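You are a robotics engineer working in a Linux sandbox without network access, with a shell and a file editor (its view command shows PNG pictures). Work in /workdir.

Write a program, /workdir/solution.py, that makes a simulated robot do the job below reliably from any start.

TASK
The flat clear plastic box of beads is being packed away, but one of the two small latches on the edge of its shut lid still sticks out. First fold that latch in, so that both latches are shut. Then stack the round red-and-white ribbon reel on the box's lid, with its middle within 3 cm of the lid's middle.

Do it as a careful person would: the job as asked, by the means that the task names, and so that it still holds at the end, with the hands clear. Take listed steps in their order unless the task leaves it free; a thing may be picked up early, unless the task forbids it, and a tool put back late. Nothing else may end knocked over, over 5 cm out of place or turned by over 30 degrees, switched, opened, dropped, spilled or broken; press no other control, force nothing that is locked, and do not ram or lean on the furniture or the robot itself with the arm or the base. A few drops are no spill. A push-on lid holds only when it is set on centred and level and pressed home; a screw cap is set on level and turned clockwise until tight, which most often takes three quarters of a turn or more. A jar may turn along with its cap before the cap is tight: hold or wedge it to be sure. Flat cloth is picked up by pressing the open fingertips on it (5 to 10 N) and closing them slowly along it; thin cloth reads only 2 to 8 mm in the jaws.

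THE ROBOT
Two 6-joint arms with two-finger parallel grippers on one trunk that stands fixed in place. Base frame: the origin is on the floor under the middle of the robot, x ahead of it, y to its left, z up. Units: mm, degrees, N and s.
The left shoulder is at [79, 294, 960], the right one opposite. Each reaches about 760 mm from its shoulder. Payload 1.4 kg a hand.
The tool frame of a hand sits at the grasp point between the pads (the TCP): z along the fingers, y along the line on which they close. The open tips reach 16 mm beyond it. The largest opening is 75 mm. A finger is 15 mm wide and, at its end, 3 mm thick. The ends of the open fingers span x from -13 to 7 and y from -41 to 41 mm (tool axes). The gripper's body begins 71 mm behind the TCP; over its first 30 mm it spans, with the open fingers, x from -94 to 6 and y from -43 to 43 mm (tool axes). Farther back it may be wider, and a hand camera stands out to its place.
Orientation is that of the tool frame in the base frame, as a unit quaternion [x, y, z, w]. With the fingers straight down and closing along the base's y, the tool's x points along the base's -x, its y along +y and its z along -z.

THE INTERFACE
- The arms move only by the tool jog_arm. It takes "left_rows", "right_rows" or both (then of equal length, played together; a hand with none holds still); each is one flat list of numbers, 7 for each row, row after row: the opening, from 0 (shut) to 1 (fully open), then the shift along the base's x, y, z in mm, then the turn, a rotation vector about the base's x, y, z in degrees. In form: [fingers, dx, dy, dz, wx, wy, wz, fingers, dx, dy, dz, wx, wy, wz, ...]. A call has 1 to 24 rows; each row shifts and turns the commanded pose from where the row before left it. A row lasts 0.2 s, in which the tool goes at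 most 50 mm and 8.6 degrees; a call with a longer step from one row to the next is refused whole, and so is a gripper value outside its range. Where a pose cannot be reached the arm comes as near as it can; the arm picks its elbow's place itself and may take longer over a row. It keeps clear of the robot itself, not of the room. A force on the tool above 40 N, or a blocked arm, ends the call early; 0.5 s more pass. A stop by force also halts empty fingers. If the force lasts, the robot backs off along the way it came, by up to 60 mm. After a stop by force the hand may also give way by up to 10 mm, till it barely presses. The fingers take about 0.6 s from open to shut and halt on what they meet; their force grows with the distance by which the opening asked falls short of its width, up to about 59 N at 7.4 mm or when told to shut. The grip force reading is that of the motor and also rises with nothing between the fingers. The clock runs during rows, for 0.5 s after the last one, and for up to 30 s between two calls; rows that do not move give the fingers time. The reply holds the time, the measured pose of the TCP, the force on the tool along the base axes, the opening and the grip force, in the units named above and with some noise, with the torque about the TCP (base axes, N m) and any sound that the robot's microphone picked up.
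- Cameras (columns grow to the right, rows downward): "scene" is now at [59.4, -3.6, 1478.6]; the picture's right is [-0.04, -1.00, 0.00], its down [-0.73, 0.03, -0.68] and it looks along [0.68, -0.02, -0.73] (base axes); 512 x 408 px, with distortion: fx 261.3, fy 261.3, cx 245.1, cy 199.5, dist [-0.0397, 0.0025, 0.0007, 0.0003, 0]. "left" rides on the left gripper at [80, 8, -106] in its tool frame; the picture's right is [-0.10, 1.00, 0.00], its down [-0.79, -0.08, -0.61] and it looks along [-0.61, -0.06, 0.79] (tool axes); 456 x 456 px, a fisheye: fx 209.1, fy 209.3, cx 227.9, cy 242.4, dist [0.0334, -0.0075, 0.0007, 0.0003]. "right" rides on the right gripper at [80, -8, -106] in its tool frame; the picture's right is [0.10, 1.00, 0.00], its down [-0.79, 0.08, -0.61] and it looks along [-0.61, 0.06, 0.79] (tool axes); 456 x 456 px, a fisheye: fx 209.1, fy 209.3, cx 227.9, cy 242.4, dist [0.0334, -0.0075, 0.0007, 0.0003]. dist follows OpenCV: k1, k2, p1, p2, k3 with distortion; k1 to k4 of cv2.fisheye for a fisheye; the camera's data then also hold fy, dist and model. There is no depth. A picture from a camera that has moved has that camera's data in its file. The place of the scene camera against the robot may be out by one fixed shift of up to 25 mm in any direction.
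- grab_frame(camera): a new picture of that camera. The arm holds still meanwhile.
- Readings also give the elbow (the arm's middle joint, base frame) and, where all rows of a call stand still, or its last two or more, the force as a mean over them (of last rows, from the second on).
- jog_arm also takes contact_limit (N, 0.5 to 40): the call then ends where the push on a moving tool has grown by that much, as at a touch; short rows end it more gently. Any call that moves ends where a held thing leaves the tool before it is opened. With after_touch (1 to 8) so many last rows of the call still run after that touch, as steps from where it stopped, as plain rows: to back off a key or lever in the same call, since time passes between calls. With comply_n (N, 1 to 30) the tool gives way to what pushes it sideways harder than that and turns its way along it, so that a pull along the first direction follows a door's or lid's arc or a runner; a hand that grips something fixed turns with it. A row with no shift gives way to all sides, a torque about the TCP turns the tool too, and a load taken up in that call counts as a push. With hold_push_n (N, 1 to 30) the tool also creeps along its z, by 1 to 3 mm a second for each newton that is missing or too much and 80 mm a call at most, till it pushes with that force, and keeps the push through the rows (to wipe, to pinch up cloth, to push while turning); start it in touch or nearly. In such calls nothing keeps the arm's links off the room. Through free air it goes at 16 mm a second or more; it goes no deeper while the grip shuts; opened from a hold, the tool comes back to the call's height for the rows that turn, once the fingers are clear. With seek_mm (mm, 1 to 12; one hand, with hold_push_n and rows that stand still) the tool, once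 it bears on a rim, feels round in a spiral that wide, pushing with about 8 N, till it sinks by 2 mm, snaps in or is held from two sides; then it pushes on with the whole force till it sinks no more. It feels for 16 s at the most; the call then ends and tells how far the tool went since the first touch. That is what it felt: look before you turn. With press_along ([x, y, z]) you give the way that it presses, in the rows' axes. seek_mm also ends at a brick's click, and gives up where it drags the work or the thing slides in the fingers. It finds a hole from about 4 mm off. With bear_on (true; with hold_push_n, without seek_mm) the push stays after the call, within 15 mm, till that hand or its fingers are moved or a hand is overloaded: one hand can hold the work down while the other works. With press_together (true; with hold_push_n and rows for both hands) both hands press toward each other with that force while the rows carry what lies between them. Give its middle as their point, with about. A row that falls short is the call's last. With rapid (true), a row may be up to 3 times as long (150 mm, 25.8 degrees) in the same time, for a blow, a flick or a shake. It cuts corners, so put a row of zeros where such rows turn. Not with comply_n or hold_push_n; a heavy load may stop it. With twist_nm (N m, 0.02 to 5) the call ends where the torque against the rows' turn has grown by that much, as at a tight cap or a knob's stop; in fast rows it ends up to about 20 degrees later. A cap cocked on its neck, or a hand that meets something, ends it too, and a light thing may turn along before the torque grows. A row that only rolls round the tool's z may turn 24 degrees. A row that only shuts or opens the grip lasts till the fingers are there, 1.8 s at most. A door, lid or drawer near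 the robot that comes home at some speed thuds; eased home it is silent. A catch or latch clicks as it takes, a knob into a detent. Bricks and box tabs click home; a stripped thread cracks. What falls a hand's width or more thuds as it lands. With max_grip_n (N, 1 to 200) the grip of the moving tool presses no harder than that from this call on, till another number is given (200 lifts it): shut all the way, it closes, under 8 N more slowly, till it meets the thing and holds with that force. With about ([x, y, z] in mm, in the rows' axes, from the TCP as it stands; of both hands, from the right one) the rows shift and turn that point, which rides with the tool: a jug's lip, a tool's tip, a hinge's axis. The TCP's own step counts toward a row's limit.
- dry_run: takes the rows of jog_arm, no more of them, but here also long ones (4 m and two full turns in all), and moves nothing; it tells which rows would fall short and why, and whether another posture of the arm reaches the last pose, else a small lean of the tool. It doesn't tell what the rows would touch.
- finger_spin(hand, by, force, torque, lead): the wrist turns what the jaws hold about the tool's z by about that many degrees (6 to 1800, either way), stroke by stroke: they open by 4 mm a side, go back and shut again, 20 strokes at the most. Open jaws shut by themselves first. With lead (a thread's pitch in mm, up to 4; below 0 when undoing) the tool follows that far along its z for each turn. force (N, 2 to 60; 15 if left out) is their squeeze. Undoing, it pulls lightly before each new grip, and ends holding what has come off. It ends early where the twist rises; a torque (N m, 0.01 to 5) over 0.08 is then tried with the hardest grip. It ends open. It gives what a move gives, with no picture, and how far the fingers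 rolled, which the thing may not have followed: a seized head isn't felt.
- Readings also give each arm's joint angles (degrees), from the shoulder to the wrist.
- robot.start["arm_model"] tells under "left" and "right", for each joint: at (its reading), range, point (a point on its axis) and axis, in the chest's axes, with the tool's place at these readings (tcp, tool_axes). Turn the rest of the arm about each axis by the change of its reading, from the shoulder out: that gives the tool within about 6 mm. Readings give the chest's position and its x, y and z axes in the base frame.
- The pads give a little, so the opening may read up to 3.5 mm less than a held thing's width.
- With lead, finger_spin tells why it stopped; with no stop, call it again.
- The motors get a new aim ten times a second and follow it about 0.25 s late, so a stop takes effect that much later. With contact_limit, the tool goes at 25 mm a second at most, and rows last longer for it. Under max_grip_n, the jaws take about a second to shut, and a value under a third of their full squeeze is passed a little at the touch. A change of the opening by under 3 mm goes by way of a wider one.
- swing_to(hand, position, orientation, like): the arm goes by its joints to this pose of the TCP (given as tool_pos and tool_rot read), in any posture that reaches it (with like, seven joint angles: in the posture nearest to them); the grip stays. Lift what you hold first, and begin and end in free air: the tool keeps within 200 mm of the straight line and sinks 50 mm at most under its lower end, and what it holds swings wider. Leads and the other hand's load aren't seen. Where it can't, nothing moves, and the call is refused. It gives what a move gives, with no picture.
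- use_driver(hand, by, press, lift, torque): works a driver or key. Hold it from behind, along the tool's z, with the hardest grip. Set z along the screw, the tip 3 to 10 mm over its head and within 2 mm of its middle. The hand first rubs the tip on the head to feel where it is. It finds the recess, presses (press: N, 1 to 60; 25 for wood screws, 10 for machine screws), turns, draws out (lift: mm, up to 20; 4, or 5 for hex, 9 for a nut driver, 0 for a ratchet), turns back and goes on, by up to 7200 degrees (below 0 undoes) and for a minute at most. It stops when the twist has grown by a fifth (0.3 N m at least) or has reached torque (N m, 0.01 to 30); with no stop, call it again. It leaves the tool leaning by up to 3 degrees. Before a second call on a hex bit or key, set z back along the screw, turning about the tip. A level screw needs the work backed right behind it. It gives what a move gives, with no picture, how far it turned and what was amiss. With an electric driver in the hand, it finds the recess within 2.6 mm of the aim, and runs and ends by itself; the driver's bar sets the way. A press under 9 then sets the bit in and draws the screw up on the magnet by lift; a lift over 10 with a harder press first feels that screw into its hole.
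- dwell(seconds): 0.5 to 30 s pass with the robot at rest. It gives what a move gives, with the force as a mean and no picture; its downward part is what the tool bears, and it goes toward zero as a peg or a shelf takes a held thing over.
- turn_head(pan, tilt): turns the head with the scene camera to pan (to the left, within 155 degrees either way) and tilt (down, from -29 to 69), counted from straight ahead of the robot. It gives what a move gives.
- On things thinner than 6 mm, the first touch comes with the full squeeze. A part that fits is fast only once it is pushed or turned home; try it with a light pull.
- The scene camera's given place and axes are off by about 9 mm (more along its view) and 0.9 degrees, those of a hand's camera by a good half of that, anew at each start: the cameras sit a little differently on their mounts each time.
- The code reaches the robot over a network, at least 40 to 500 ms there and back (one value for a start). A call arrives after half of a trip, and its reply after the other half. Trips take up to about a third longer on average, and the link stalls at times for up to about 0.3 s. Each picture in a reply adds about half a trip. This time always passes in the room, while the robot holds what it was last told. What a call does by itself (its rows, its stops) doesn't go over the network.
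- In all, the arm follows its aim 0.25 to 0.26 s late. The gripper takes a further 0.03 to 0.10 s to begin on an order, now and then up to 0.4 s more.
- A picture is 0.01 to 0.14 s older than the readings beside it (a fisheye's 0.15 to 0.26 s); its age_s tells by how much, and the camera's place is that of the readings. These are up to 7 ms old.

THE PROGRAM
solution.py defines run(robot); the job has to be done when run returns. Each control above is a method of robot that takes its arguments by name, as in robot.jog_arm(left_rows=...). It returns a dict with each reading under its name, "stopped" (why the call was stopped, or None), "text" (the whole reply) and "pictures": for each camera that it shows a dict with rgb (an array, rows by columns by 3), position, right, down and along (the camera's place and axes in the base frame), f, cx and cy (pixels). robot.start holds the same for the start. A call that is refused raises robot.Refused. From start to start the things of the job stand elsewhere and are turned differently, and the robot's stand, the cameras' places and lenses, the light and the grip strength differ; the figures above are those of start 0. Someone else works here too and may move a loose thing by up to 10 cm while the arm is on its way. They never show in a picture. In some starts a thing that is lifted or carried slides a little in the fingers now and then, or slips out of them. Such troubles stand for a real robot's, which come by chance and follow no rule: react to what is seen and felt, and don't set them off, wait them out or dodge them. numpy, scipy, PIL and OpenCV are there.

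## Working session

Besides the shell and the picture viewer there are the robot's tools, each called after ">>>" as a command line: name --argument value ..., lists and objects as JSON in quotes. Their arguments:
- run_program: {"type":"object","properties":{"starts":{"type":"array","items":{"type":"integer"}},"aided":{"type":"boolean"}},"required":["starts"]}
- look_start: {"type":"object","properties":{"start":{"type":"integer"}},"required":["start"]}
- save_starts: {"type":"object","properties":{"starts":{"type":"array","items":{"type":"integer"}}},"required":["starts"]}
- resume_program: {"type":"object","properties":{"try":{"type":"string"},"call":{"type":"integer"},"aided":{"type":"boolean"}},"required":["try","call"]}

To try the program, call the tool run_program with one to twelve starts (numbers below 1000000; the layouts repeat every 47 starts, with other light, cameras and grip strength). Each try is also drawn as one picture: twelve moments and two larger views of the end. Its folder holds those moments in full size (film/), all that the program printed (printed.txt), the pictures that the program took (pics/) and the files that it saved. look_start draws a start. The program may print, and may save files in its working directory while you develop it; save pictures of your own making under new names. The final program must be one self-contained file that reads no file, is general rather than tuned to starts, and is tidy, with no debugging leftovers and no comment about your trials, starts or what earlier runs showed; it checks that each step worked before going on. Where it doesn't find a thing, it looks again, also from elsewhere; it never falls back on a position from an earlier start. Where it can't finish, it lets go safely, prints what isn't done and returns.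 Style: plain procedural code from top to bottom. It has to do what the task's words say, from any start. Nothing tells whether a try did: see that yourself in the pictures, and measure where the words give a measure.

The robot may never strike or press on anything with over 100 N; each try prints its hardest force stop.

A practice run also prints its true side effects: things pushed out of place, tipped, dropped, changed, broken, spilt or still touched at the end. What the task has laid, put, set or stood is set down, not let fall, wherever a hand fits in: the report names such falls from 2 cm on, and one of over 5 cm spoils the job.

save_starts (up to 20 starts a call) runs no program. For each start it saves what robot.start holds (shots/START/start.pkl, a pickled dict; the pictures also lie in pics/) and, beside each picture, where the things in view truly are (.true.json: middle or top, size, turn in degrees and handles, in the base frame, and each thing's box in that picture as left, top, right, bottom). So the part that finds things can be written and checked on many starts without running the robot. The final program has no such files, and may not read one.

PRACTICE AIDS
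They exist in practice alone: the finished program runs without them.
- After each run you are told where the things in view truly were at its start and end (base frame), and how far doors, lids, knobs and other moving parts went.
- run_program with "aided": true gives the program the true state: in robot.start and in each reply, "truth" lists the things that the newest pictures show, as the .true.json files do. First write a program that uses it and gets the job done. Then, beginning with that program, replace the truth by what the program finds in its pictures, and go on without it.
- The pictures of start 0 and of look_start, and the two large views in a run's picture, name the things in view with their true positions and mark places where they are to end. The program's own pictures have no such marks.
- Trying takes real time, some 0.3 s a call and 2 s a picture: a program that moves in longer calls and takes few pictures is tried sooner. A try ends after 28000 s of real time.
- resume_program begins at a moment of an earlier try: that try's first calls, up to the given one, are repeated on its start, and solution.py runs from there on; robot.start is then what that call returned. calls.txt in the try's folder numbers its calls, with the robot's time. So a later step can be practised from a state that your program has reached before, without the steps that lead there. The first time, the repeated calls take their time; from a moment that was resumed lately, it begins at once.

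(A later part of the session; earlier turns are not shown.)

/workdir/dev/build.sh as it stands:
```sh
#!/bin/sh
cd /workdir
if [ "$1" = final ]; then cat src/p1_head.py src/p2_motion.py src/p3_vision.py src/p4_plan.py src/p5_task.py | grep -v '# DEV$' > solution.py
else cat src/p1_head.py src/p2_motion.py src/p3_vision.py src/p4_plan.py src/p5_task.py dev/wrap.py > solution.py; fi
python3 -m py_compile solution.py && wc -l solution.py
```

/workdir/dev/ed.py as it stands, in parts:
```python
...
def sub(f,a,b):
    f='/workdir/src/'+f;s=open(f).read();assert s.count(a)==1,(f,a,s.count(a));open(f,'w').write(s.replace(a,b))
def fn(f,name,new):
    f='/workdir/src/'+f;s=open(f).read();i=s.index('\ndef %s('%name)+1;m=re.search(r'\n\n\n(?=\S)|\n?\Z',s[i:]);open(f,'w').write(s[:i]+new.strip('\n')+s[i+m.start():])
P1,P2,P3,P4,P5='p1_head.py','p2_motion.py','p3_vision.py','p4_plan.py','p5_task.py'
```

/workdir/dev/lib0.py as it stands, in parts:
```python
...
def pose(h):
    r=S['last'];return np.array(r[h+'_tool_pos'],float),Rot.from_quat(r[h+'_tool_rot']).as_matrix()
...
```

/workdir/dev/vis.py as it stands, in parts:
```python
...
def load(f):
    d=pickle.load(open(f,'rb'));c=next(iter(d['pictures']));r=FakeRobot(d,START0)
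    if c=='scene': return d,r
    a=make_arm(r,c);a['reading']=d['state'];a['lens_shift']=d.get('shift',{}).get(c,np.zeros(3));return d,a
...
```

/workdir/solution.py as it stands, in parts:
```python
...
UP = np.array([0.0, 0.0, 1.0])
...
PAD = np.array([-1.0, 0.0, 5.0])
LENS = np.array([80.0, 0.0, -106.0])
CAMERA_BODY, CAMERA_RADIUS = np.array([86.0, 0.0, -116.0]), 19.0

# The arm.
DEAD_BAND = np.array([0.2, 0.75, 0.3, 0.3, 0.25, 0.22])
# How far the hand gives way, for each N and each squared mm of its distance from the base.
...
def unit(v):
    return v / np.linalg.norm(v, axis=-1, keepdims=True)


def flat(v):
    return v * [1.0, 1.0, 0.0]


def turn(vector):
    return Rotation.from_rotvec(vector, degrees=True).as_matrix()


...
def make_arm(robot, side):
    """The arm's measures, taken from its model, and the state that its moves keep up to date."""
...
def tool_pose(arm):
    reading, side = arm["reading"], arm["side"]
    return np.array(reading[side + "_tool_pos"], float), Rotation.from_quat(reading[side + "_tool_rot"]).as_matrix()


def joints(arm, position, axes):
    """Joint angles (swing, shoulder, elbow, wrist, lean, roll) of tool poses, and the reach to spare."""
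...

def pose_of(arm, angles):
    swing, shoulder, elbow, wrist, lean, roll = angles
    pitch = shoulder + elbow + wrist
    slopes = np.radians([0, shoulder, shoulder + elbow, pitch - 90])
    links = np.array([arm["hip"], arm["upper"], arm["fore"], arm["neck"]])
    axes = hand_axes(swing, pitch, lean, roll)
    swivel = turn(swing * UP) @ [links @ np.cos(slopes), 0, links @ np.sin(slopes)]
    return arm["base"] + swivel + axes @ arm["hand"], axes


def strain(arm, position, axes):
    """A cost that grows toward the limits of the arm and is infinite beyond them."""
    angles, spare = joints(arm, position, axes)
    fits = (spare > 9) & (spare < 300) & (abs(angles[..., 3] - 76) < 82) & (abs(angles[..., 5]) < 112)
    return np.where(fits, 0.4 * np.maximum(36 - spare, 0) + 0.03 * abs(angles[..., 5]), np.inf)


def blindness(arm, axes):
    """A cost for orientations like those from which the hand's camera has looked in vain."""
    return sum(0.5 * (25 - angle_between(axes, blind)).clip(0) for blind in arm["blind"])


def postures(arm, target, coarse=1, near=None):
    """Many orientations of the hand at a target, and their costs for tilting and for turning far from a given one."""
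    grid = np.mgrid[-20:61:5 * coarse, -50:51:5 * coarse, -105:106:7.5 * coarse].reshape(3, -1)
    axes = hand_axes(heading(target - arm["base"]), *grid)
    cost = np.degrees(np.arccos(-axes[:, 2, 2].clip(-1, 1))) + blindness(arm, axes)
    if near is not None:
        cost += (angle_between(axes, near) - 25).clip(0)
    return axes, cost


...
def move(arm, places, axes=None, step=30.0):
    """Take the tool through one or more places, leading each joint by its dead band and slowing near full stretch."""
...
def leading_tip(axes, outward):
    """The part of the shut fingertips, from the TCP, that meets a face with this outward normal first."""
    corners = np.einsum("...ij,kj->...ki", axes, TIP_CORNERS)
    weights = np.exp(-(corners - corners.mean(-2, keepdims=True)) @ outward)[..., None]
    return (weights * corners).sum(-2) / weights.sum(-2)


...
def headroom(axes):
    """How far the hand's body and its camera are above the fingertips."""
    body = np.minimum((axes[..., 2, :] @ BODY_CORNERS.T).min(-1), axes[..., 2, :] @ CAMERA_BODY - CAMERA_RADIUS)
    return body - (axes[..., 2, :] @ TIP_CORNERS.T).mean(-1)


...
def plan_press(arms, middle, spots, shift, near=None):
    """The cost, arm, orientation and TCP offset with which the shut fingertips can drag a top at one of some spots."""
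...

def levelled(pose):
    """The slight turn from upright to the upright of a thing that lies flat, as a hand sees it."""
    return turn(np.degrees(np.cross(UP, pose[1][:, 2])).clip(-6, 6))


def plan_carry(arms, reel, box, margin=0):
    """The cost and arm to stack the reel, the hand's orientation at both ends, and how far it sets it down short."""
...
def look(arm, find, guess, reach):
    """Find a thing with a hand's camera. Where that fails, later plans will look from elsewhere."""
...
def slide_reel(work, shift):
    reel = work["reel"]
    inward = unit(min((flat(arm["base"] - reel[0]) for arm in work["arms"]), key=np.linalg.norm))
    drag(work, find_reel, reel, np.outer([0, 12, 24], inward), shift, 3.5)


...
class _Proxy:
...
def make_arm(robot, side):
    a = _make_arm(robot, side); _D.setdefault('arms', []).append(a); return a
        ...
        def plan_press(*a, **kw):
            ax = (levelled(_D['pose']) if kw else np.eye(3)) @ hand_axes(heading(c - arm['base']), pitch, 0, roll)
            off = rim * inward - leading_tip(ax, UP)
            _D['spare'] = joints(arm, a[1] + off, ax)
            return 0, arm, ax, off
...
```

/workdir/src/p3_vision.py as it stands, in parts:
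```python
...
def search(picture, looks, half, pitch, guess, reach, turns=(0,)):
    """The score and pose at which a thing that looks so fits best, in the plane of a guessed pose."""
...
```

>>> run_program --starts '[1035]' --aided true

```text
start 1035: the program ran to its end; ended at 231 s after 120 calls; force stops 0; side effects: none; picture: runs/033_start1035/film.png
truly, at the start (base frame, mm): left bead box latch middle [523.0, 65.0, 772.0], turned to 70.0 degrees (shut 0.0, open 70.0); ribbon reel middle [726.0, 4.0, 758.0], turned -137.0 degrees; bead box middle [543.0, 149.0, 760.0], turned 131.0 degrees; right bead box latch middle [460.0, 144.0, 767.0], turned to -0.0 degrees (shut 0.0, open 70.0); bead box lid middle [544.0, 150.0, 772.0], turned to -0.0 degrees (shut 0.0, open 184.0)
truly, at the end (base frame, mm): left bead box latch middle [523.0, 65.0, 772.0], turned to 70.0 degrees (shut 0.0, open 70.0); ribbon reel middle [705.0, -11.0, 758.0], turned -134.0 degrees; bead box middle [543.0, 149.0, 760.0], turned 131.0 degrees; right bead box latch middle [460.0, 144.0, 767.0], turned to -0.0 degrees (shut 0.0, open 70.0); bead box lid middle [544.0, 150.0, 772.0], turned to -0.0 degrees (shut 0.0, open 184.0)
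truly, parts that move: left bead box latch turns from 0 (shut) to 70 (open) degrees: 70 at the start, 70 to 70 on the way, 70 at the end; right bead box latch turns from 0 (shut) to 70 (open) degrees: -0 at the start, -0 to -0 on the way, -0 at the end; bead box lid turns from 0 (shut) to 184 (open) degrees: -0 at the start, -0 to -0 on the way, -0 at the end
40 115 28 spare 30.0 roll 114.0 got 1.44
41 115 28 spare 89.0 roll 113.0 got 0.92
42 115 28 spare 92.0 roll 113.0 got 0.88
43 115 28 spare 90.0 roll 113.0 got 0.84
44 115 28 spare 93.0 roll 113.0 got 0.01
42 -115 28 spare 85.0 roll -111.0 got 0.85
43 -115 28 spare 86.0 roll -111.0 got 0.24
40 -115 31 spare 77.0 roll -111.0 got 0.95
40 115 31 spare 76.0 roll 112.0 got 1.01
40 115 33 spare 75.0 roll 112.0 got 0.84
35 0 15 spare -24.0 roll 1.0 got 0.01
40 0 15 spare -9.0 roll 0.0 got 0.56
40 45 15 spare -13.0 roll 43.0 got 0.6
```

```bash
cd /workdir && grep -v 'GRAB' runs/033_start1035/dev.log | sed 's/_run>//; s/| 70.0 \[543.0, 149.0, 760.0\] 131.0//; s/ o 0.[0-9] [0-9.]*//' | cut -c1-190 | awk '/^DRAG/{n++} n==1||n==2||n==10||n==11||n==12'; grep -n -A16 '^def plan_press' src/p4_plan.py; grep -n -A30 '^def drag' src/p5_task.py
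```

```text
DRAG [-45.5 -20.8   0. ] [-33.3 -12.8  14.5] 0 right [ 27.2  58.3 -76.6]
5 11.9 r drag>reach_out>travel [693.0, -26.6, 859.4] F [-13.5, -5.2, 1.6]  [726.0, 4.0, 758.0] 0
6 13.2 r drag>reach_out>travel [690.5, -7.8, 847.4] F [-12.8, -5.1, 0.1]  [699.0, 5.0, 758.0] 0
  reel score 0.72 rest 0.01 [711.9  19.  794.3] [-4.3 -2.4] [-14.1  15.   28.3]
  again [-34.3 -13.2  13.9] 0 [ 30.4  63.8 -70.8]
8 17.6 r drag [678.7, 5.9, 843.1] F [14.8, 5.9, -2.4]  [645.0, 8.0, 758.0] 0
  reel not found
DRAG [ 18.6 -35.4  -0. ] [-32.7 -14.7  14.4] 0 right [ 27.7  59.5 -75.5]
10 20.2 r drag>reach_out>travel [611.8, -5.9, 847.4] F [5.6, 2.5, -2.0]  [645.0, 8.0, 758.0] 0
  reel score 0.76 rest 0.00 [645.4  17.3 786.7] [-3.5 -2. ] [ 0.4  9.3 20.7]
  again [-33.6 -15.1  13.9] 0 [ 30.1  64.1 -70.7]
12 23.1 r drag [612.0, 4.4, 836.1] F [-1.3, -2.3, 3.3]  [645.0, 8.0, 758.0] 0
  reel score 0.75 rest 0.01 [643.1  16.9 785.1] [-3.4 -2.1] [-2.4 -0.4 -1.6]
14 27.1 r drag [612.4, 1.3, 798.0] F [0.8, 0.2, 2.1]  [646.0, 8.0, 758.0] 0
  landed [ 2.9 -0.5 -1. ]
15 29.2 r drag [626.6, -28.7, 796.5] F [-6.2, -0.8, 3.3]  [660.0, -18.0, 758.0] 0
16 30.3 r drag [630.1, -36.2, 797.8] F [0.4, 1.3, -1.1]  [663.0, -24.0, 758.0] 0
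  missed [-2.   2.6  1.2]
17 31.8 r drag [628.5, -35.7, 825.1] F [-4.8, -2.2, -0.6]  [663.0, -24.0, 758.0] 0
DRAG [ 18.2 -35.6  -0. ] [-37.2 -16.5  14.5] 0 right [ 27.2  58.3 -76.6]
83 152.7 r drag>reach_out>travel [621.6, -1.4, 845.4] F [1.3, 0.8, -3.6]  [663.0, 8.0, 758.0] 0
84 154.0 r drag>reach_out>travel [626.9, -8.5, 852.5] F [0.4, 0.8, 1.4]  [663.0, 8.0, 758.0] 0
  reel score 0.75 rest 0.00 [664.8  14.3 785.8] [-3.3 -1.8] [ 1.8  6.3 19.8]
  again [-38.  -16.9  14. ] 0 [ 29.5  62.6 -72.2]
86 157.1 r drag [628.0, -3.3, 834.0] F [4.4, 1.3, 2.3]  [663.0, 8.0, 758.0] 0
  reel score 0.76 rest 0.00 [661.8  16.8 785.4] [-3.8 -2. ] [-3.   2.5 -0.4]
88 160.9 r drag [625.4, 0.6, 797.8] F [0.9, -0.3, 2.9]  [664.0, 8.0, 758.0] 0
  landed [ 1.5  0.7 -1.6]
89 163.0 r drag [640.4, -30.5, 797.0] F [-0.3, 1.7, 2.2]  [678.0, -16.0, 758.0] 0
90 164.1 r drag [642.7, -36.6, 797.7] F [-1.9, 1.2, 0.2]  [680.0, -21.0, 758.0] 0
  missed [-0.7  0.9  1.7]
91 165.6 r drag [640.6, -36.3, 823.3] F [-3.8, -2.9, -0.8]  [680.0, -21.0, 758.0] 0
DRAG [-16.4  36.5   0. ] [-16.8  -7.6  17.1] 0 right [-57.4   0.  -81.9]
92 166.5 r drag>reach_out>travel [639.2, -36.3, 846.8] F [4.4, 1.2, -3.6]  [680.0, -21.0, 758.0] 0
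93 171.2 r drag>reach_out>travel [624.7, -44.9, 850.1] F [3.1, 0.3, 0.3]  [680.0, -21.0, 758.0] 0
  reel score 0.78 rest 0.02 [692.4  -5.5 785.9] [-4.3 -1.9] [12.4 15.5 19.9]
  again [-18.1  -8.1  16.8] 0 [-64.   -0.  -76.9]
95 175.5 r drag [644.6, -28.0, 830.1] F [2.7, 1.0, -0.6]  [680.0, -21.0, 758.0] 0
  reel score 0.82 rest 0.02 [690.   -6.  785.9] [-4.4 -2.1] [-2.4 -0.5 -0. ]
97 179.6 r drag [649.6, -24.3, 798.5] F [0.2, 0.9, 1.8]  [680.0, -21.0, 758.0] 0
  landed [-22.3 -10.2  -4.2]
98 182.3 r drag [622.0, 4.5, 781.7] F [-5.2, -3.5, -0.1]  [686.0, -18.0, 758.0] 0
99 185.0 r drag [620.3, 5.6, 780.8] F [-7.8, -5.2, 1.1]  [686.0, -18.0, 758.0] 0
  missed [35.2 16.8 21.9]
100 186.4 r drag [620.6, 3.7, 810.6] F [5.2, 3.1, -2.2]  [686.0, -18.0, 758.0] 0
DRAG [-16.4  36.5   0. ] [-18.2  -8.2  16.8] 0 right [-64.3   0.  -76.6]
101 187.9 r drag>reach_out>travel [620.6, 2.6, 848.3] F [-0.7, -0.5, -1.5]  [686.0, -18.0, 758.0] 0
102 189.8 r drag>reach_out>travel [644.5, -37.2, 854.9] F [-12.2, -5.2, 0.1]  [686.0, -18.0, 758.0] 0
  reel score 0.79 rest 0.02 [699.3  -5.7 786.7] [-4.5 -2.1] [13.3 12.3 20.7]
  again [-19.5  -8.8  16.3] 0 [-70.7   0.  -70.7]
104 195.0 r drag [663.0, -23.3, 834.8] F [-10.2, -5.4, 0.7]  [686.0, -18.0, 758.0] 0
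  reel score 0.83 rest 0.02 [697.1  -2.4 785.7] [-4.4 -2. ] [-2.2  3.4 -0.9]
106 199.4 r drag [664.4, -17.5, 796.9] F [-9.1, -5.0, 1.3]  [686.0, -18.0, 758.0] 0
  landed [-13.3  -6.4  -5.1]
107 201.8 r drag [658.3, 7.6, 796.7] F [5.4, -0.3, 3.1]  [689.0, 5.0, 758.0] 0
108 203.8 r drag [643.7, 26.5, 796.5] F [-5.5, -4.9, 3.6]  [686.0, 8.0, 763.0] 8
  missed [17.5 -1.2  5.5]
109 206.2 r drag [640.5, 22.6, 825.0] F [-14.4, -8.1, 1.3]  [687.0, 7.0, 758.0] 0
56:def plan_press(arms, middle, spots, shift, near=None):
57-    """The cost, arm, orientation and TCP offset with which the shut fingertips can drag a top at one of some spots."""
58-    plans = []
59-    for arm in arms:
60-        axes, awkwardness = postures(arm, middle, near=near)
61-        awkwardness += 0.5 * (50 - headroom(axes)).clip(0) + 150 * (abs(axes[:, 2, 1]) - 0.45).clip(0)
62-        awkwardness[middle[2] + headroom(axes) < TABLE_Z + BOX_HEIGHT + 12] = np.inf
63-        for spot in spots:
64-            offsets = spot - leading_tip(axes, UP)
65-            cost = awkwardness + 0.6 * np.linalg.norm(spot)
66-            cost += np.maximum(strain(arm, middle + offsets, axes), strain(arm, middle + shift + offsets, axes))
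67-            plans.append((cost.min(), arm, axes[cost.argmin()], offsets[cost.argmin()]))
68-    return min(plans, key=lambda plan: plan[0])
69-
70-
71-def stacking_arms(work):
72-    """The arms that reach the middle of the lid, or else those that come nearest to it."""
118:def drag(work, find, thing, spots, shift, force):
119-    """Slide a thing with the shut fingertips pressed on its top by about so many N. Returns False if no arm can."""
120-    cost, arm, axes, offset = plan_press(work["arms"], thing[0], spots, shift)
121-    _log('DRAG', shift, offset, cost, arm['side'], axes[2] * 100)  # DEV
122-    if np.isinf(cost):
123-        return False
124-    reach_out(work["arms"], arm, 0, thing[0] + offset + 70 * UP, axes)
125-    thing = look(arm, find, thing, 54)
126-    if thing is None:
127-        return True
128-    cost, _, axes, offset = plan_press([arm], thing[0], spots, shift, near=axes)
129-    _log('  again', offset, cost, axes[2] * 100)  # DEV
130-    if np.isinf(cost) or not move(arm, thing[0] + offset + 35 * UP, axes, 8):
131-        return False
132-    thing = look(arm, find, thing, 20)
133-    if thing is None or not move(arm, thing[0] + offset - 4 * UP, axes, 8):
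134-        return True
135-    _log('  landed', tool_pose(arm)[0] - thing[0] - offset)  # DEV
136-    end = thing[0] + offset + shift
137-    lever = flat(end - shift / 2 - arm["base"])
138-    press = force * SOFTNESS * (lever @ lever) * (UP + 0.45 * unit(lever))
139-    arm["trim"] -= press
140-    if move(arm, [end - shift, end], axes, 8):
141-        move(arm, end + flat(end - tool_pose(arm)[0]).clip(-25, 25), axes, 8)
142-    _log('  missed', end - tool_pose(arm)[0])  # DEV
143-    arm["trim"] += press
144-    move(arm, tool_pose(arm)[0] + 30 * UP, axes, 8)
145-    return True
146-
147-
148-def push_wall(work, spot, facing, length):
```

```bash
cd /workdir && cat > /tmp/moves.py <<'E'
import glob,re,numpy as np
n=lambda l:[float(x) for x in re.findall(r'-?\d+\.?\d*(?:e-?\d+)?|inf',l)]
D=lambda r:round(min(np.hypot(*(r[:2]-[60,300])),np.hypot(*(r[:2]-[60,-300]))))
tot=0
for f in sorted(glob.glob('runs/0[1-3][0-9]*/dev.log')):
    if f[5:8] in('028','029','032'): continue
    P=[]
    for m in open(f):
        if m[:1].isdigit() and '|' in m:
            b=re.findall(r'\[([^\]]*)\]',m.split('|')[-1])
            if len(b)==2: P.append((np.array(n(b[1])),np.array(n(re.search(r'\[([^\]]*)\]',m)[1])),m))
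    tot+=len(P)>20
    for k in range(1,len(P)):
        if np.linalg.norm(P[k][0]-P[0][0])>6:
            if P[k][1][2]>805 and P[k][0][2]<762 and P[k-1][1][2]>800:
                q=P[min(k+1,len(P)-1)][0]
                print(f[5:-8],P[0][0][:2],q[:2],D(P[0][0]),D(q),round(np.linalg.norm(q-P[0][0])))
            break
print(tot)
E
python3 /tmp/moves.py
```

```text
014_start8 [673. -75.] [674. -11.] 653 679 64
014_start9 [591. -95.] [ 618. -118.] 569 587 35
016_start1 [726.   4.] [723. -63.] 729 704 67
016_start34 [ 658. -268.] [ 584. -264.] 599 525 74
023_start114 [ 696. -204.] [ 635. -158.] 643 592 76
023_start115 [ 702. -118.] [703. -44.] 667 692 74
023_start128 [ 658. -268.] [ 566. -276.] 599 507 92
024_start161 [ 696. -204.] [ 653. -152.] 643 611 67
026_start158 [500. -94.] [ 517. -191.] 486 470 98
033_start1035 [726.   4.] [645.   8.] 729 654 81
58
```

```bash
cd /workdir && cp -r src dev/src_030 && cat dev/ed.py && cd dev && python3 - <<'E'
from ed import *
sub(P1,'''LENS = np.array''','''# The fingertips slide on a top when the hand is tilted more than this.
GRIPPING_TILT = 41.2
LENS = np.array''') if False else None
sub(P1,'''CAMERA_BODY, CAMERA_RADIUS = np.array([86.0, 0.0, -116.0]), 19.0
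''','''CAMERA_BODY, CAMERA_RADIUS = np.array([86.0, 0.0, -116.0]), 19.0
# Tilted by more than this, the fingertips slide over a top instead of dragging it.
DRAG_TILT = 41.2
''')
sub(P2,'''def strain(arm, position, axes):
    """A cost that grows toward the limits of the arm and is infinite beyond them."""
    angles, spare = joints(arm, position, axes)
    fits = (spare > 9) & (spare < 300) & (abs(angles[..., 3] - 76) < 82) & (abs(angles[..., 5]) < 112)
    return np.where(fits, 0.4 * np.maximum(36 - spare, 0) + 0.03 * abs(angles[..., 5]), np.inf)
''','''def strain(arm, position, axes, margin=4):
    """A cost that grows toward the limits of the arm, and is infinite within a margin of its reach or its roll."""
    angles, spare = joints(arm, position, axes)
    wrist, roll = angles[..., 3], abs(angles[..., 5])
    fits = (spare > 5 + margin) & (spare < 300) & (abs(wrist - 76) < 82) & (roll < 116 - margin)
    return np.where(fits, 0.4 * np.maximum(36 - spare, 0) + 0.03 * roll, np.inf)
''')
sub(P2,'-105:106:7.5 * coarse','-112:113:7 * coarse')
sub(P2,'''    cost = np.degrees(np.arccos(-axes[:, 2, 2].clip(-1, 1))) + blindness(arm, axes)
''','''    cost = tilt_of(axes) + blindness(arm, axes)
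''')
sub(P2,'''def pose_of(arm''','''def tilt_of(axes):
    return np.degrees(np.arccos(-axes[..., 2, 2].clip(-1, 1)))


def pose_of(arm''')
fn(P4,'plan_press','''def plan_press(arms, top, spots, shift, near=None):
    """The cost, arm, orientation and TCP offset with which the shut fingertips can drag a top at one of some spots."""
    plans = []
    for arm in arms:
        axes, awkwardness = postures(arm, top[0], near=near)
        awkwardness += 1.5 * (tilt_of(axes) - 28).clip(0) + 30 * (tilt_of(axes) - DRAG_TILT).clip(0)
        awkwardness += np.where(headroom(axes) > 18, 0.3 * (50 - headroom(axes)).clip(0), np.inf)
        axes = levelled(top) @ axes
        for spot in spots:
            offsets = spot - leading_tip(axes, UP)
            cost = awkwardness + spot @ spot / 30
            cost += np.maximum(*(strain(arm, middle + offsets, axes, 0) for middle in (top[0], top[0] + shift)))
            plans.append((cost.min(), arm, axes[cost.argmin()], offsets[cost.argmin()]))
    return min(plans, key=lambda plan: plan[0])
''')
lev='''def levelled(pose):
    """The slight turn from upright to the upright of a thing that lies flat, as a hand sees it."""
    return turn(np.degrees(np.cross(UP, pose[1][:, 2])).clip(-6, 6))


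'''
sub(P4,lev,''); sub(P4,'def plan_press(',lev+'def plan_press(')
sub(P5,'plan_press(work["arms"], thing[0], spots','plan_press(work["arms"], thing, spots')
sub(P5,'plan_press([arm], thing[0], spots','plan_press([arm], thing, spots')
sub(P5,'np.outer([0, 12, 24], inward)','np.outer([0, 12, 20, 26, 31], inward)')
sub(P5,'''    move(arm, tool_pose(arm)[0] + 30 * UP, axes, 8)
    return True
''','''    move(arm, tool_pose(arm)[0] + 35 * UP, axes, 8)
    look(arm, find, (thing[0] + shift, thing[1]), 30)
    return True
''')
E
cd .. && dev/build.sh && cat > /tmp/tp.py <<'E'
import pickle,sys,numpy as np,time
sys.path.insert(0,'/workdir')
import solution as S
class R: start=pickle.load(open('/workdir/shots/1/start.pkl','rb'))
a=S.make_arm(R,'left')
for lev in (0,-4):
  for d in (560,600,620,640,660,680,700,715,725,730,735,740,745,750,760):
    u=S.unit(np.array([666,-296,0.])); c=S.flat(a['base'])+d*u+766*S.UP
    ax0=S.turn(lev*np.cross(S.UP,u))
    t=time.time(); cost,_,ax,off=S.plan_press([a],(c,ax0),np.outer([0,12,20,26,31],-u),np.array([-116,-31,0.]))
    j,sp=S.joints(a,c+off,ax)
    print(lev,d,'cost %.0f tilt %.1f spot %.0f spare %.0f roll %.0f head %.0f  t%.2f'%(cost,S.tilt_of(ax0.T@ax),np.linalg.norm(off+S.leading_tip(ax,S.UP)),sp,j[5],S.headroom(ax0.T@ax),time.time()-t))
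E
python3 /tmp/tp.py
```

```text
import re
def sub(f,a,b):
    f='/workdir/src/'+f;s=open(f).read();assert s.count(a)==1,(f,a,s.count(a));open(f,'w').write(s.replace(a,b))
def fn(f,name,new):
    f='/workdir/src/'+f;s=open(f).read();i=s.index('\ndef %s('%name)+1;m=re.search(r'\n\n\n(?=\S)|\n?\Z',s[i:]);open(f,'w').write(s[:i]+new.strip('\n')+s[i+m.start():])
P1,P2,P3,P4,P5='p1_head.py','p2_motion.py','p3_vision.py','p4_plan.py','p5_task.py'
1103 solution.py
0 560 cost 15 tilt 10.0 spot 0 spare 31 roll 108 head 73  t0.14
0 600 cost 24 tilt 20.6 spot 0 spare 36 roll 109 head 62  t0.13
0 620 cost 29 tilt 25.5 spot 0 spare 37 roll 110 head 52  t0.13
0 640 cost 36 tilt 25.5 spot 0 spare 17 roll 110 head 52  t0.13
0 660 cost 44 tilt 25.5 spot 12 spare 9 roll 110 head 52  t0.10
0 680 cost 55 tilt 30.4 spot 12 spare 9 roll 110 head 43  t0.09
0 700 cost 70 tilt 36.2 spot 12 spare 6 roll 104 head 44  t0.09
0 715 cost 84 tilt 41.0 spot 12 spare 8 roll -104 head 34  t0.09
0 725 cost 94 tilt 41.0 spot 20 spare 6 roll -104 head 34  t0.09
0 730 cost 103 tilt 41.0 spot 26 spare 7 roll 104 head 34  t0.09
0 735 cost 106 tilt 41.0 spot 26 spare 5 roll 111 head 27  t0.08
0 740 cost 115 tilt 41.0 spot 31 spare 5 roll 111 head 27  t0.09
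0 745 cost 238 tilt 45.2 spot 26 spare 6 roll -103 head 19  t0.09
0 750 cost 248 tilt 45.2 spot 31 spare 6 roll -103 head 19  t0.09
0 760 cost 425 tilt 50.7 spot 31 spare 9 roll 97 head 22  t0.08
-4 560 cost 12 tilt 5.0 spot 0 spare 27 roll 108 head 80  t0.09
-4 600 cost 21 tilt 15.8 spot 0 spare 32 roll 109 head 70  t0.10
-4 620 cost 25 tilt 20.6 spot 0 spare 33 roll 110 head 62  t0.09
-4 640 cost 30 tilt 25.5 spot 0 spare 33 roll 110 head 52  t0.09
-4 660 cost 38 tilt 25.5 spot 0 spare 13 roll 110 head 52  t0.08
-4 680 cost 46 tilt 25.5 spot 12 spare 5 roll 110 head 52  t0.08
-4 700 cost 58 tilt 31.5 spot 12 spare 6 roll 111 head 47  t0.08
-4 715 cost 71 tilt 35.3 spot 12 spare 6 roll 110 head 33  t0.10
-4 725 cost 81 tilt 36.2 spot 20 spare 6 roll 111 head 37  t0.14
-4 730 cost 85 tilt 41.0 spot 12 spare 6 roll -104 head 34  t0.12
-4 735 cost 93 tilt 41.0 spot 20 spare 6 roll -97 head 37  t0.11
-4 740 cost 96 tilt 40.3 spot 20 spare 5 roll 110 head 23  t0.12
-4 745 cost 105 tilt 40.3 spot 26 spare 6 roll 110 head 23  t0.08
-4 750 cost 114 tilt 40.3 spot 31 spare 6 roll 110 head 23  t0.09
-4 760 cost 247 tilt 45.2 spot 31 spare 7 roll -103 head 19  t0.10
```

```bash
cd /workdir/dev && python3 - <<'E'
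from ed import *
sub(P2,'0.4 * np.maximum(36 - spare, 0) + 0.03 * roll','np.interp(spare, [5, 9, 36], [19, 11, 0]) + 0.03 * roll')
E
cd .. && dev/build.sh && python3 /tmp/tp.py | head -15
```

```text
1103 solution.py
0 560 cost 15 tilt 10.0 spot 0 spare 31 roll 108 head 73  t0.13
0 600 cost 24 tilt 20.6 spot 0 spare 36 roll 109 head 62  t0.12
0 620 cost 29 tilt 25.5 spot 0 spare 37 roll 110 head 52  t0.11
0 640 cost 36 tilt 25.5 spot 12 spare 29 roll 110 head 52  t0.13
0 660 cost 44 tilt 25.5 spot 12 spare 9 roll 110 head 52  t0.12
0 680 cost 55 tilt 30.4 spot 12 spare 9 roll 110 head 43  t0.12
0 700 cost 72 tilt 36.2 spot 12 spare 9 roll 111 head 37  t0.12
0 715 cost 86 tilt 40.3 spot 12 spare 10 roll 110 head 23  t0.12
0 725 cost 95 tilt 41.0 spot 20 spare 9 roll 111 head 27  t0.13
0 730 cost 104 tilt 41.0 spot 26 spare 10 roll 111 head 27  t0.12
0 735 cost 112 tilt 41.0 spot 26 spare 5 roll 111 head 27  t0.12
0 740 cost 122 tilt 41.0 spot 31 spare 5 roll 111 head 27  t0.13
0 745 cost 243 tilt 45.2 spot 26 spare 6 roll -103 head 19  t0.12
0 750 cost 253 tilt 45.2 spot 31 spare 6 roll -103 head 19  t0.12
0 760 cost 425 tilt 50.7 spot 31 spare 9 roll 97 head 22  t0.12
```

>>> run_program --starts '[1035,189,236,283,330,377,219,217]' --aided true

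```text
start 1035: the program ran to its end; ended at 128 s after 57 calls; force stops 0; side effects: none; picture: runs/034_start1035/film.png
truly, at the start (base frame, mm): left bead box latch middle [523.0, 65.0, 772.0], turned to 70.0 degrees (shut 0.0, open 70.0); ribbon reel middle [726.0, 4.0, 758.0], turned -137.0 degrees; bead box middle [543.0, 149.0, 760.0], turned 131.0 degrees; right bead box latch middle [460.0, 144.0, 767.0], turned to -0.0 degrees (shut 0.0, open 70.0); bead box lid middle [544.0, 150.0, 772.0], turned to -0.0 degrees (shut 0.0, open 184.0)
truly, at the end (base frame, mm): left bead box latch middle [526.0, 68.0, 767.0], turned to 0.0 degrees (shut 0.0, open 70.0); ribbon reel middle [549.0, 160.0, 781.0], turned -121.0 degrees; bead box middle [543.0, 149.0, 760.0], turned 131.0 degrees; right bead box latch middle [460.0, 144.0, 767.0], turned to -0.0 degrees (shut 0.0, open 70.0); bead box lid middle [544.0, 150.0, 772.0], turned to -0.0 degrees (shut 0.0, open 184.0)
truly, parts that move: left bead box latch turns from 0 (shut) to 70 (open) degrees: 70 at the start, 0 to 70 on the way, 0 at the end; right bead box latch turns from 0 (shut) to 70 (open) degrees: -0 at the start, -0 to -0 on the way, -0 at the end; bead box lid turns from 0 (shut) to 184 (open) degrees: -0 at the start, -0 to -0 on the way, -0 at the end

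start 189: the program ran to its end; ended at 120 s after 54 calls; force stops 0; side effects: none; picture: runs/034_start189/film.png
truly, at the start (base frame, mm): ribbon reel middle [726.0, 4.0, 758.0], turned -137.0 degrees; bead box middle [543.0, 149.0, 760.0], turned 131.0 degrees; right bead box latch middle [460.0, 144.0, 767.0], turned to -0.0 degrees (shut 0.0, open 70.0); bead box lid middle [544.0, 150.0, 772.0], turned to -0.0 degrees (shut 0.0, open 184.0)
truly, at the end (base frame, mm): left bead box latch middle [526.0, 68.0, 767.0], turned to -0.0 degrees (shut 0.0, open 70.0); ribbon reel middle [548.0, 158.0, 781.0], turned -115.0 degrees; bead box middle [543.0, 149.0, 760.0], turned 131.0 degrees; right bead box latch middle [460.0, 144.0, 767.0], turned to -0.0 degrees (shut 0.0, open 70.0); bead box lid middle [544.0, 150.0, 772.0], turned to -0.0 degrees (shut 0.0, open 184.0)
truly, parts that move: right bead box latch turns from 0 (shut) to 70 (open) degrees: -0 at the start, -0 to -0 on the way, -0 at the end; bead box lid turns from 0 (shut) to 184 (open) degrees: -0 at the start, -0 to -0 on the way, -0 at the end; left bead box latch turns from 0 (shut) to 70 (open) degrees: 70 at the start, -0 to 70 on the way, -0 at the end

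start 236: the program ran to its end; ended at 139 s after 64 calls; force stops 0; side effects: none; picture: runs/034_start236/film.png
truly, at the start (base frame, mm): ribbon reel middle [726.0, 4.0, 758.0], turned -137.0 degrees; bead box middle [543.0, 149.0, 760.0], turned 131.0 degrees; right bead box latch middle [460.0, 144.0, 767.0], turned to -0.0 degrees (shut 0.0, open 70.0); bead box lid middle [544.0, 150.0, 772.0], turned to -0.0 degrees (shut 0.0, open 184.0)
truly, at the end (base frame, mm): left bead box latch middle [526.0, 68.0, 767.0], turned to -0.0 degrees (shut 0.0, open 70.0); ribbon reel middle [549.0, 158.0, 781.0], turned -123.0 degrees; bead box middle [543.0, 149.0, 760.0], turned 131.0 degrees; right bead box latch middle [460.0, 144.0, 767.0], turned to -0.0 degrees (shut 0.0, open 70.0); bead box lid middle [544.0, 150.0, 772.0], turned to -0.0 degrees (shut 0.0, open 184.0)
truly, parts that move: right bead box latch turns from 0 (shut) to 70 (open) degrees: -0 at the start, -0 to -0 on the way, -0 at the end; bead box lid turns from 0 (shut) to 184 (open) degrees: -0 at the start, -0 to -0 on the way, -0 at the end; left bead box latch turns from 0 (shut) to 70 (open) degrees: 70 at the start, -0 to 70 on the way, -0 at the end; felt flower turns from 0 (shut) to 55 (open) degrees: 0.2 at the start, 0.2 to 0.2 on the way, 0.2 at the end

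start 283: the program ran to its end; ended at 150 s after 60 calls; force stops 0; side effects: none; picture: runs/034_start283/film.png
truly, at the start (base frame, mm): ribbon reel middle [726.0, 4.0, 758.0], turned -137.0 degrees; bead box middle [543.0, 149.0, 760.0], turned 131.0 degrees; bead box lid middle [544.0, 150.0, 772.0], turned to -0.0 degrees (shut 0.0, open 184.0)
truly, at the end (base frame, mm): left bead box latch middle [526.0, 68.0, 767.0], turned to -0.0 degrees (shut 0.0, open 70.0); ribbon reel middle [548.0, 159.0, 781.0], turned -119.0 degrees; bead box middle [543.0, 149.0, 760.0], turned 131.0 degrees; right bead box latch middle [460.0, 144.0, 767.0], turned to -0.0 degrees (shut 0.0, open 70.0); bead box lid middle [544.0, 150.0, 772.0], turned to -0.0 degrees (shut 0.0, open 184.0)
truly, parts that move: bead box lid turns from 0 (shut) to 184 (open) degrees: -0 at the start, -0 to -0 on the way, -0 at the end; left bead box latch turns from 0 (shut) to 70 (open) degrees: 70 at the start, -0 to 70 on the way, -0 at the end; right bead box latch turns from 0 (shut) to 70 (open) degrees: -0 at the start, -0 to -0 on the way, -0 at the end; die press lever turns from 0 (shut) to 36 (open) degrees: -0 at the start, -0 to -0 on the way, -0 at the end

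start 330: the program ran to its end; ended at 129 s after 63 calls; force stops 0; side effects: none; picture: runs/034_start330/film.png
truly, at the start (base frame, mm): ribbon reel middle [726.0, 4.0, 758.0], turned -137.0 degrees; bead box middle [543.0, 149.0, 760.0], turned 131.0 degrees; bead box lid middle [544.0, 150.0, 772.0], turned to -0.0 degrees (shut 0.0, open 184.0)
truly, at the end (base frame, mm): left bead box latch middle [526.0, 68.0, 767.0], turned to -0.0 degrees (shut 0.0, open 70.0); ribbon reel middle [550.0, 159.0, 781.0], turned -123.0 degrees; bead box middle [543.0, 149.0, 760.0], turned 131.0 degrees; right bead box latch middle [460.0, 144.0, 767.0], turned to -0.0 degrees (shut 0.0, open 70.0); bead box lid middle [544.0, 150.0, 772.0], turned to -0.0 degrees (shut 0.0, open 184.0)
truly, parts that move: bead box lid turns from 0 (shut) to 184 (open) degrees: -0 at the start, -0 to -0 on the way, -0 at the end; left bead box latch turns from 0 (shut) to 70 (open) degrees: 70 at the start, -0 to 70 on the way, -0 at the end; right bead box latch turns from 0 (shut) to 70 (open) degrees: -0 at the start, -0 to -0 on the way, -0 at the end

start 377: the program ran to its end; ended at 122 s after 57 calls; force stops 0; side effects: none; picture: runs/034_start377/film.png
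truly, at the start (base frame, mm): ribbon reel middle [726.0, 4.0, 758.0], turned -137.0 degrees; bead box middle [543.0, 149.0, 760.0], turned 131.0 degrees; right bead box latch middle [460.0, 144.0, 767.0], turned to -0.0 degrees (shut 0.0, open 70.0); bead box lid middle [544.0, 150.0, 772.0], turned to -0.0 degrees (shut 0.0, open 184.0)
truly, at the end (base frame, mm): left bead box latch middle [526.0, 68.0, 767.0], turned to -0.0 degrees (shut 0.0, open 70.0); ribbon reel middle [546.0, 160.0, 781.0], turned -121.0 degrees; bead box middle [543.0, 149.0, 760.0], turned 131.0 degrees; right bead box latch middle [460.0, 144.0, 767.0], turned to -0.0 degrees (shut 0.0, open 70.0); bead box lid middle [543.0, 150.0, 772.0], turned to -0.0 degrees (shut 0.0, open 184.0)
truly, parts that move: right bead box latch turns from 0 (shut) to 70 (open) degrees: -0 at the start, -0 to -0 on the way, -0 at the end; bead box lid turns from 0 (shut) to 184 (open) degrees: -0 at the start, -0 to -0 on the way, -0 at the end; left bead box latch turns from 0 (shut) to 70 (open) degrees: 70 at the start, -0 to 70 on the way, -0 at the end

start 219: the program ran to its end; ended at 147 s after 60 calls; force stops 0; side effects: none; picture: runs/034_start219/film.png
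truly, at the start (base frame, mm): left bead box latch middle [444.0, 103.0, 772.0], turned to 70.0 degrees (shut 0.0, open 70.0); ribbon reel middle [687.0, -22.0, 758.0], turned 57.0 degrees; bead box middle [476.0, 183.0, 760.0], turned 122.0 degrees; right bead box latch middle [393.0, 190.0, 767.0], turned to -0.0 degrees (shut 0.0, open 70.0); bead box lid middle [476.0, 183.0, 772.0], turned to -0.0 degrees (shut 0.0, open 184.0)
truly, at the end (base frame, mm): left bead box latch middle [447.0, 104.0, 767.0], turned to 0.0 degrees (shut 0.0, open 70.0); ribbon reel middle [480.0, 186.0, 781.0], turned 85.0 degrees; bead box middle [476.0, 182.0, 760.0], turned 122.0 degrees; right bead box latch middle [393.0, 190.0, 767.0], turned to -0.0 degrees (shut 0.0, open 70.0); bead box lid middle [476.0, 183.0, 772.0], turned to -0.0 degrees (shut 0.0, open 184.0); elastic cord hank middle [482.0, 95.0, 755.0], turned 147.0 degrees
truly, parts that move: left bead box latch turns from 0 (shut) to 70 (open) degrees: 70 at the start, 0 to 70 on the way, 0 at the end; right bead box latch turns from 0 (shut) to 70 (open) degrees: -0 at the start, -0 to -0 on the way, -0 at the end; bead box lid turns from 0 (shut) to 184 (open) degrees: -0 at the start, -0 to -0 on the way, -0 at the end

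start 217: the program ran to its end; ended at 234 s after 99 calls; force stops 0; side effects: none; picture: runs/034_start217/film.png
truly, at the start (base frame, mm): ribbon reel middle [723.0, -195.0, 758.0], turned -12.0 degrees; bead box middle [540.0, 165.0, 760.0], turned -132.0 degrees; bead box lid middle [539.0, 166.0, 772.0], turned to -0.0 degrees (shut 0.0, open 184.0)
truly, at the end (base frame, mm): left bead box latch middle [612.0, 149.0, 767.0], turned to -0.0 degrees (shut 0.0, open 70.0); ribbon reel middle [531.0, 167.0, 781.0], turned 22.0 degrees; bead box middle [530.0, 158.0, 760.0], turned -134.0 degrees; bead box lid middle [529.0, 159.0, 772.0], turned to -0.0 degrees (shut 0.0, open 184.0); elastic cord hank middle [614.0, 184.0, 755.0], turned -110.0 degrees
truly, parts that move: bead box lid turns from 0 (shut) to 184 (open) degrees: -0 at the start, -0 to -0 on the way, -0 at the end; left bead box latch turns from 0 (shut) to 70 (open) degrees: 70 at the start, -0 to 70 on the way, -0 at the end; right bead box latch turns from 0 (shut) to 70 (open) degrees: -0 at the start, -0 to -0 on the way, -0 at the end; kitchen scale tare button slides from 0 (shut) to 2 (open) mm: -0 at the start, -0 to -0 on the way, -0 at the end; felt flower turns from 0 (shut) to 55 (open) degrees: 0.2 at the start, 0.2 to 0.2 on the way, 0.2 at the end; die press lever turns from 0 (shut) to 36 (open) degrees: -0 at the start, -0 to -0 on the way, -0 at the end
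```

```bash
cd /workdir; cp -r src dev/src_034; dev/lg.sh runs/034_* | sed 's/S([^)]*) /S /g'; for s in 1035 236; do sed -n '/grip_reel>set_grip/,/SURVEY/p' runs/034_start$s/dev.log | sed 's/stack_reel>//; s/ o [0-9.]* [0-9.]*//' | cut -c1-200 | grep -v park; done; grep -h -A0 '  again' runs/034_*/dev.log
```

```text
034_start1035 lens0.55 lens0.20 S L[12.5 6.5] Al oh-6 click@1,5,-10/5 S L[6. 6.] ST cinfl DRAG(-116,-31) r(.53,.02) land(4,3) S ST c11r c11/52 grip70.8 down3 S ON(3,-8) 
034_start189 lens0.35 lens0.42 S L[12.5 6. ] Al oh-6 click@-2,6,-8/5 S L[6. 6.] ST cinfl DRAG(-116,-31) r(.61,.01) NOREEL S ST c12r c11/52 grip70.6 down2 S ON(-0,-5) 
034_start217 lens0.40 lens0.28 S L[13.  6.5] PUSH-87 Al oh-3 S Ar oh-6 click@-2,5,-7/2 S L[6. 6.5] D(24-47j) -24 PUSH-87 Ar oh94INF S D(24-47j) -24 PUSH-87 Ar oh94INF S D(27-46j) -24 PUSH-87 Al oh19 S S L[5.5 6. ] ST cinfl DRAG(-52,30) land(4,-0) S ST c10r c10/49 grip70.4 down4 S ON(-1,-9) 
034_start219 lens0.67 lens0.77 S L[12.  6.5] Al oh-3 click@1,5,-12/5 S L[6. 6.] ST cinfl DRAG(-52,-30) land(2,1) S ST c7r c7/41 grip70.9 down-2 S ON(2,-1) 
034_start236 lens0.29 lens0.22 S L[12.5 6. ] Al oh-6 click@-0,2,-14/2 S L[6.5 6. ] ST cinfl DRAG(-120,0) land(3,2) S ST c12r c11/52 grip70.9 down3 S ON(-0,-6) 
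034_start283 lens0.29 lens0.49 S L[13. 7.] Al oh-5 click@3,5,-12/5 S L[6.5 6. ] ST cinfl DRAG(-116,-31) land(1,1) S ST c10r c10/49 grip70.8 b.58,0.89 down4 S ON(0,-8) 
034_start330 lens0.49 lens0.43 S L[13.  6.5] Al oh-6 click@2,1,-15/-1 S L[6. 6.] ST cinfl DRAG(-116,-31) land(3,1) S ST c11r c11/50 grip70.7 down2 S ON(-2,-7) 
034_start377 lens0.61 lens0.38 S L[12.5 5.5] Al oh-6 click@3,3,-13/2 S L[6. 6.] ST cinfl DRAG(-116,-31) land(3,2) S ST c10r c11/50 grip71.2 down-1 S ON(2,-8) 
48 109.9 r carry_reel>grip_reel>set_grip [618.9, -18.7, 786.2] F [-1.8, -0.6, 1.2] | 0.1 [543.0, 149.0, 760.0] 131.0 [625.0, -25.0, 758.0] 0
49 111.6 r carry_reel>move_exactly [616.1, -21.5, 820.7] F [-1.2, 0.4, -3.8] | 0.1 [543.0, 149.0, 760.0] 131.0 [621.0, -27.0, 791.0] 1
50 112.6 r carry_reel>move_exactly [619.3, -16.7, 829.7] F [5.1, 2.6, -2.5] | 0.1 [543.0, 149.0, 760.0] 131.0 [625.0, -24.0, 800.0] 1
51 115.5 r carry_reel [536.2, 174.0, 833.2] F [-6.8, -6.9, 0.5] | 0.1 [543.0, 149.0, 760.0] 131.0 [546.0, 165.0, 802.0] 4
52 GRAB right carry_reel>hand_picture
  box score 0.60 share 0.98 [540.4 167.2 794. ] [-0.7 -8.3 -2.1] 1
53 118.9 r carry_reel [539.3, 167.7, 814.9] F [-0.7, 0.0, 3.6] | 0.1 [543.0, 149.0, 760.0] 131.0 [548.0, 160.0, 784.0] 5
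  set down [2.3 3.9 3. ]
54 120.4 r carry_reel>let_go>set_grip [538.9, 165.5, 809.6] F [-2.9, -1.1, 0.9] | 0.1 [543.0, 149.0, 760.0] 131.0 [549.0, 160.0, 781.0] 0
55 122.7 r carry_reel>let_go [529.4, 156.4, 852.6] F [1.3, 2.1, -3.2] | 0.0 [543.0, 149.0, 760.0] 131.0 [549.0, 160.0, 781.0] 0
57 GRAB scene survey
SURVEY reel 0.70 box 0.59 [562. 156. 766.] [548.6 141.9 773. ] 130
54 120.7 r carry_reel>grip_reel>set_grip [609.0, 13.7, 786.5] F [-2.8, -2.0, 2.3] | -0.0 [543.0, 149.0, 760.0] 131.0 [616.0, 5.0, 758.0] 0
55 122.4 r carry_reel>move_exactly [606.7, 13.2, 823.0] F [2.2, 1.2, -3.1] | -0.0 [543.0, 149.0, 760.0] 131.0 [613.0, 5.0, 793.0] 1
56 123.3 r carry_reel>move_exactly [607.8, 11.0, 824.1] F [-4.0, -1.8, -1.1] | -0.0 [543.0, 149.0, 760.0] 131.0 [613.0, 5.0, 794.0] 1
57 124.1 r carry_reel>move_exactly [607.7, 13.6, 828.1] F [-0.3, -0.4, -2.2] | -0.0 [543.0, 149.0, 760.0] 131.0 [614.0, 5.0, 798.0] 1
58 126.6 r carry_reel [540.7, 169.7, 833.4] F [-9.5, -9.9, 2.4] | -0.0 [543.0, 149.0, 760.0] 131.0 [550.0, 161.0, 802.0] 4
59 GRAB right carry_reel>hand_picture
  box score 0.57 share 1.00 [539.7 167.1 793.9] [-4.4 -5.   0.9] 1
60 129.7 r carry_reel [539.7, 165.5, 814.7] F [-1.2, -0.4, 2.6] | -0.0 [543.0, 149.0, 760.0] 131.0 [548.0, 157.0, 784.0] 4
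  set down [3.4 1.8 2.9]
61 131.0 r carry_reel>let_go>set_grip [538.9, 165.0, 813.2] F [0.0, 0.1, 1.5] | -0.0 [543.0, 149.0, 760.0] 131.0 [549.0, 158.0, 781.0] 0
62 133.2 r carry_reel>let_go [530.8, 153.9, 859.3] F [-5.6, -5.0, -2.0] | -0.0 [543.0, 149.0, 760.0] 131.0 [549.0, 158.0, 781.0] 0
64 GRAB scene survey
SURVEY reel 0.66 box 0.55 [556. 159. 766.] [538.4 148.2 773. ] 130
  again [-30.1 -17.9  13.1] 109.07373768792651 [ 15.  -70.6 -69.3]
--
  again [-33.2 -11.   13.3] 104.24226669353976 [ 16.3  69.3 -70.2]
--
  again [-18.9  -4.5  14.3] 51.10355353505808 [  6.4 -58.4 -80.9]
--
  again [-17.4  -8.1  14.6] 69.07112273521226 [ -1.6 -55.  -83.5]
--
  again [-30.1 -17.9  13.1] 107.46763259362577 [ 14.4 -70.1 -69.8]
--
  again [-29.9 -18.1  13.2] 104.94896927153897 [ 14.8 -69.8 -70.1]
--
  again [-30.2 -17.9  13.1] 104.27976704536314 [ 14.7 -70.7 -69.2]
--
  again [-33.3 -10.8  13.2] 107.96796916679529 [ 15.   69.5 -70.4]
```

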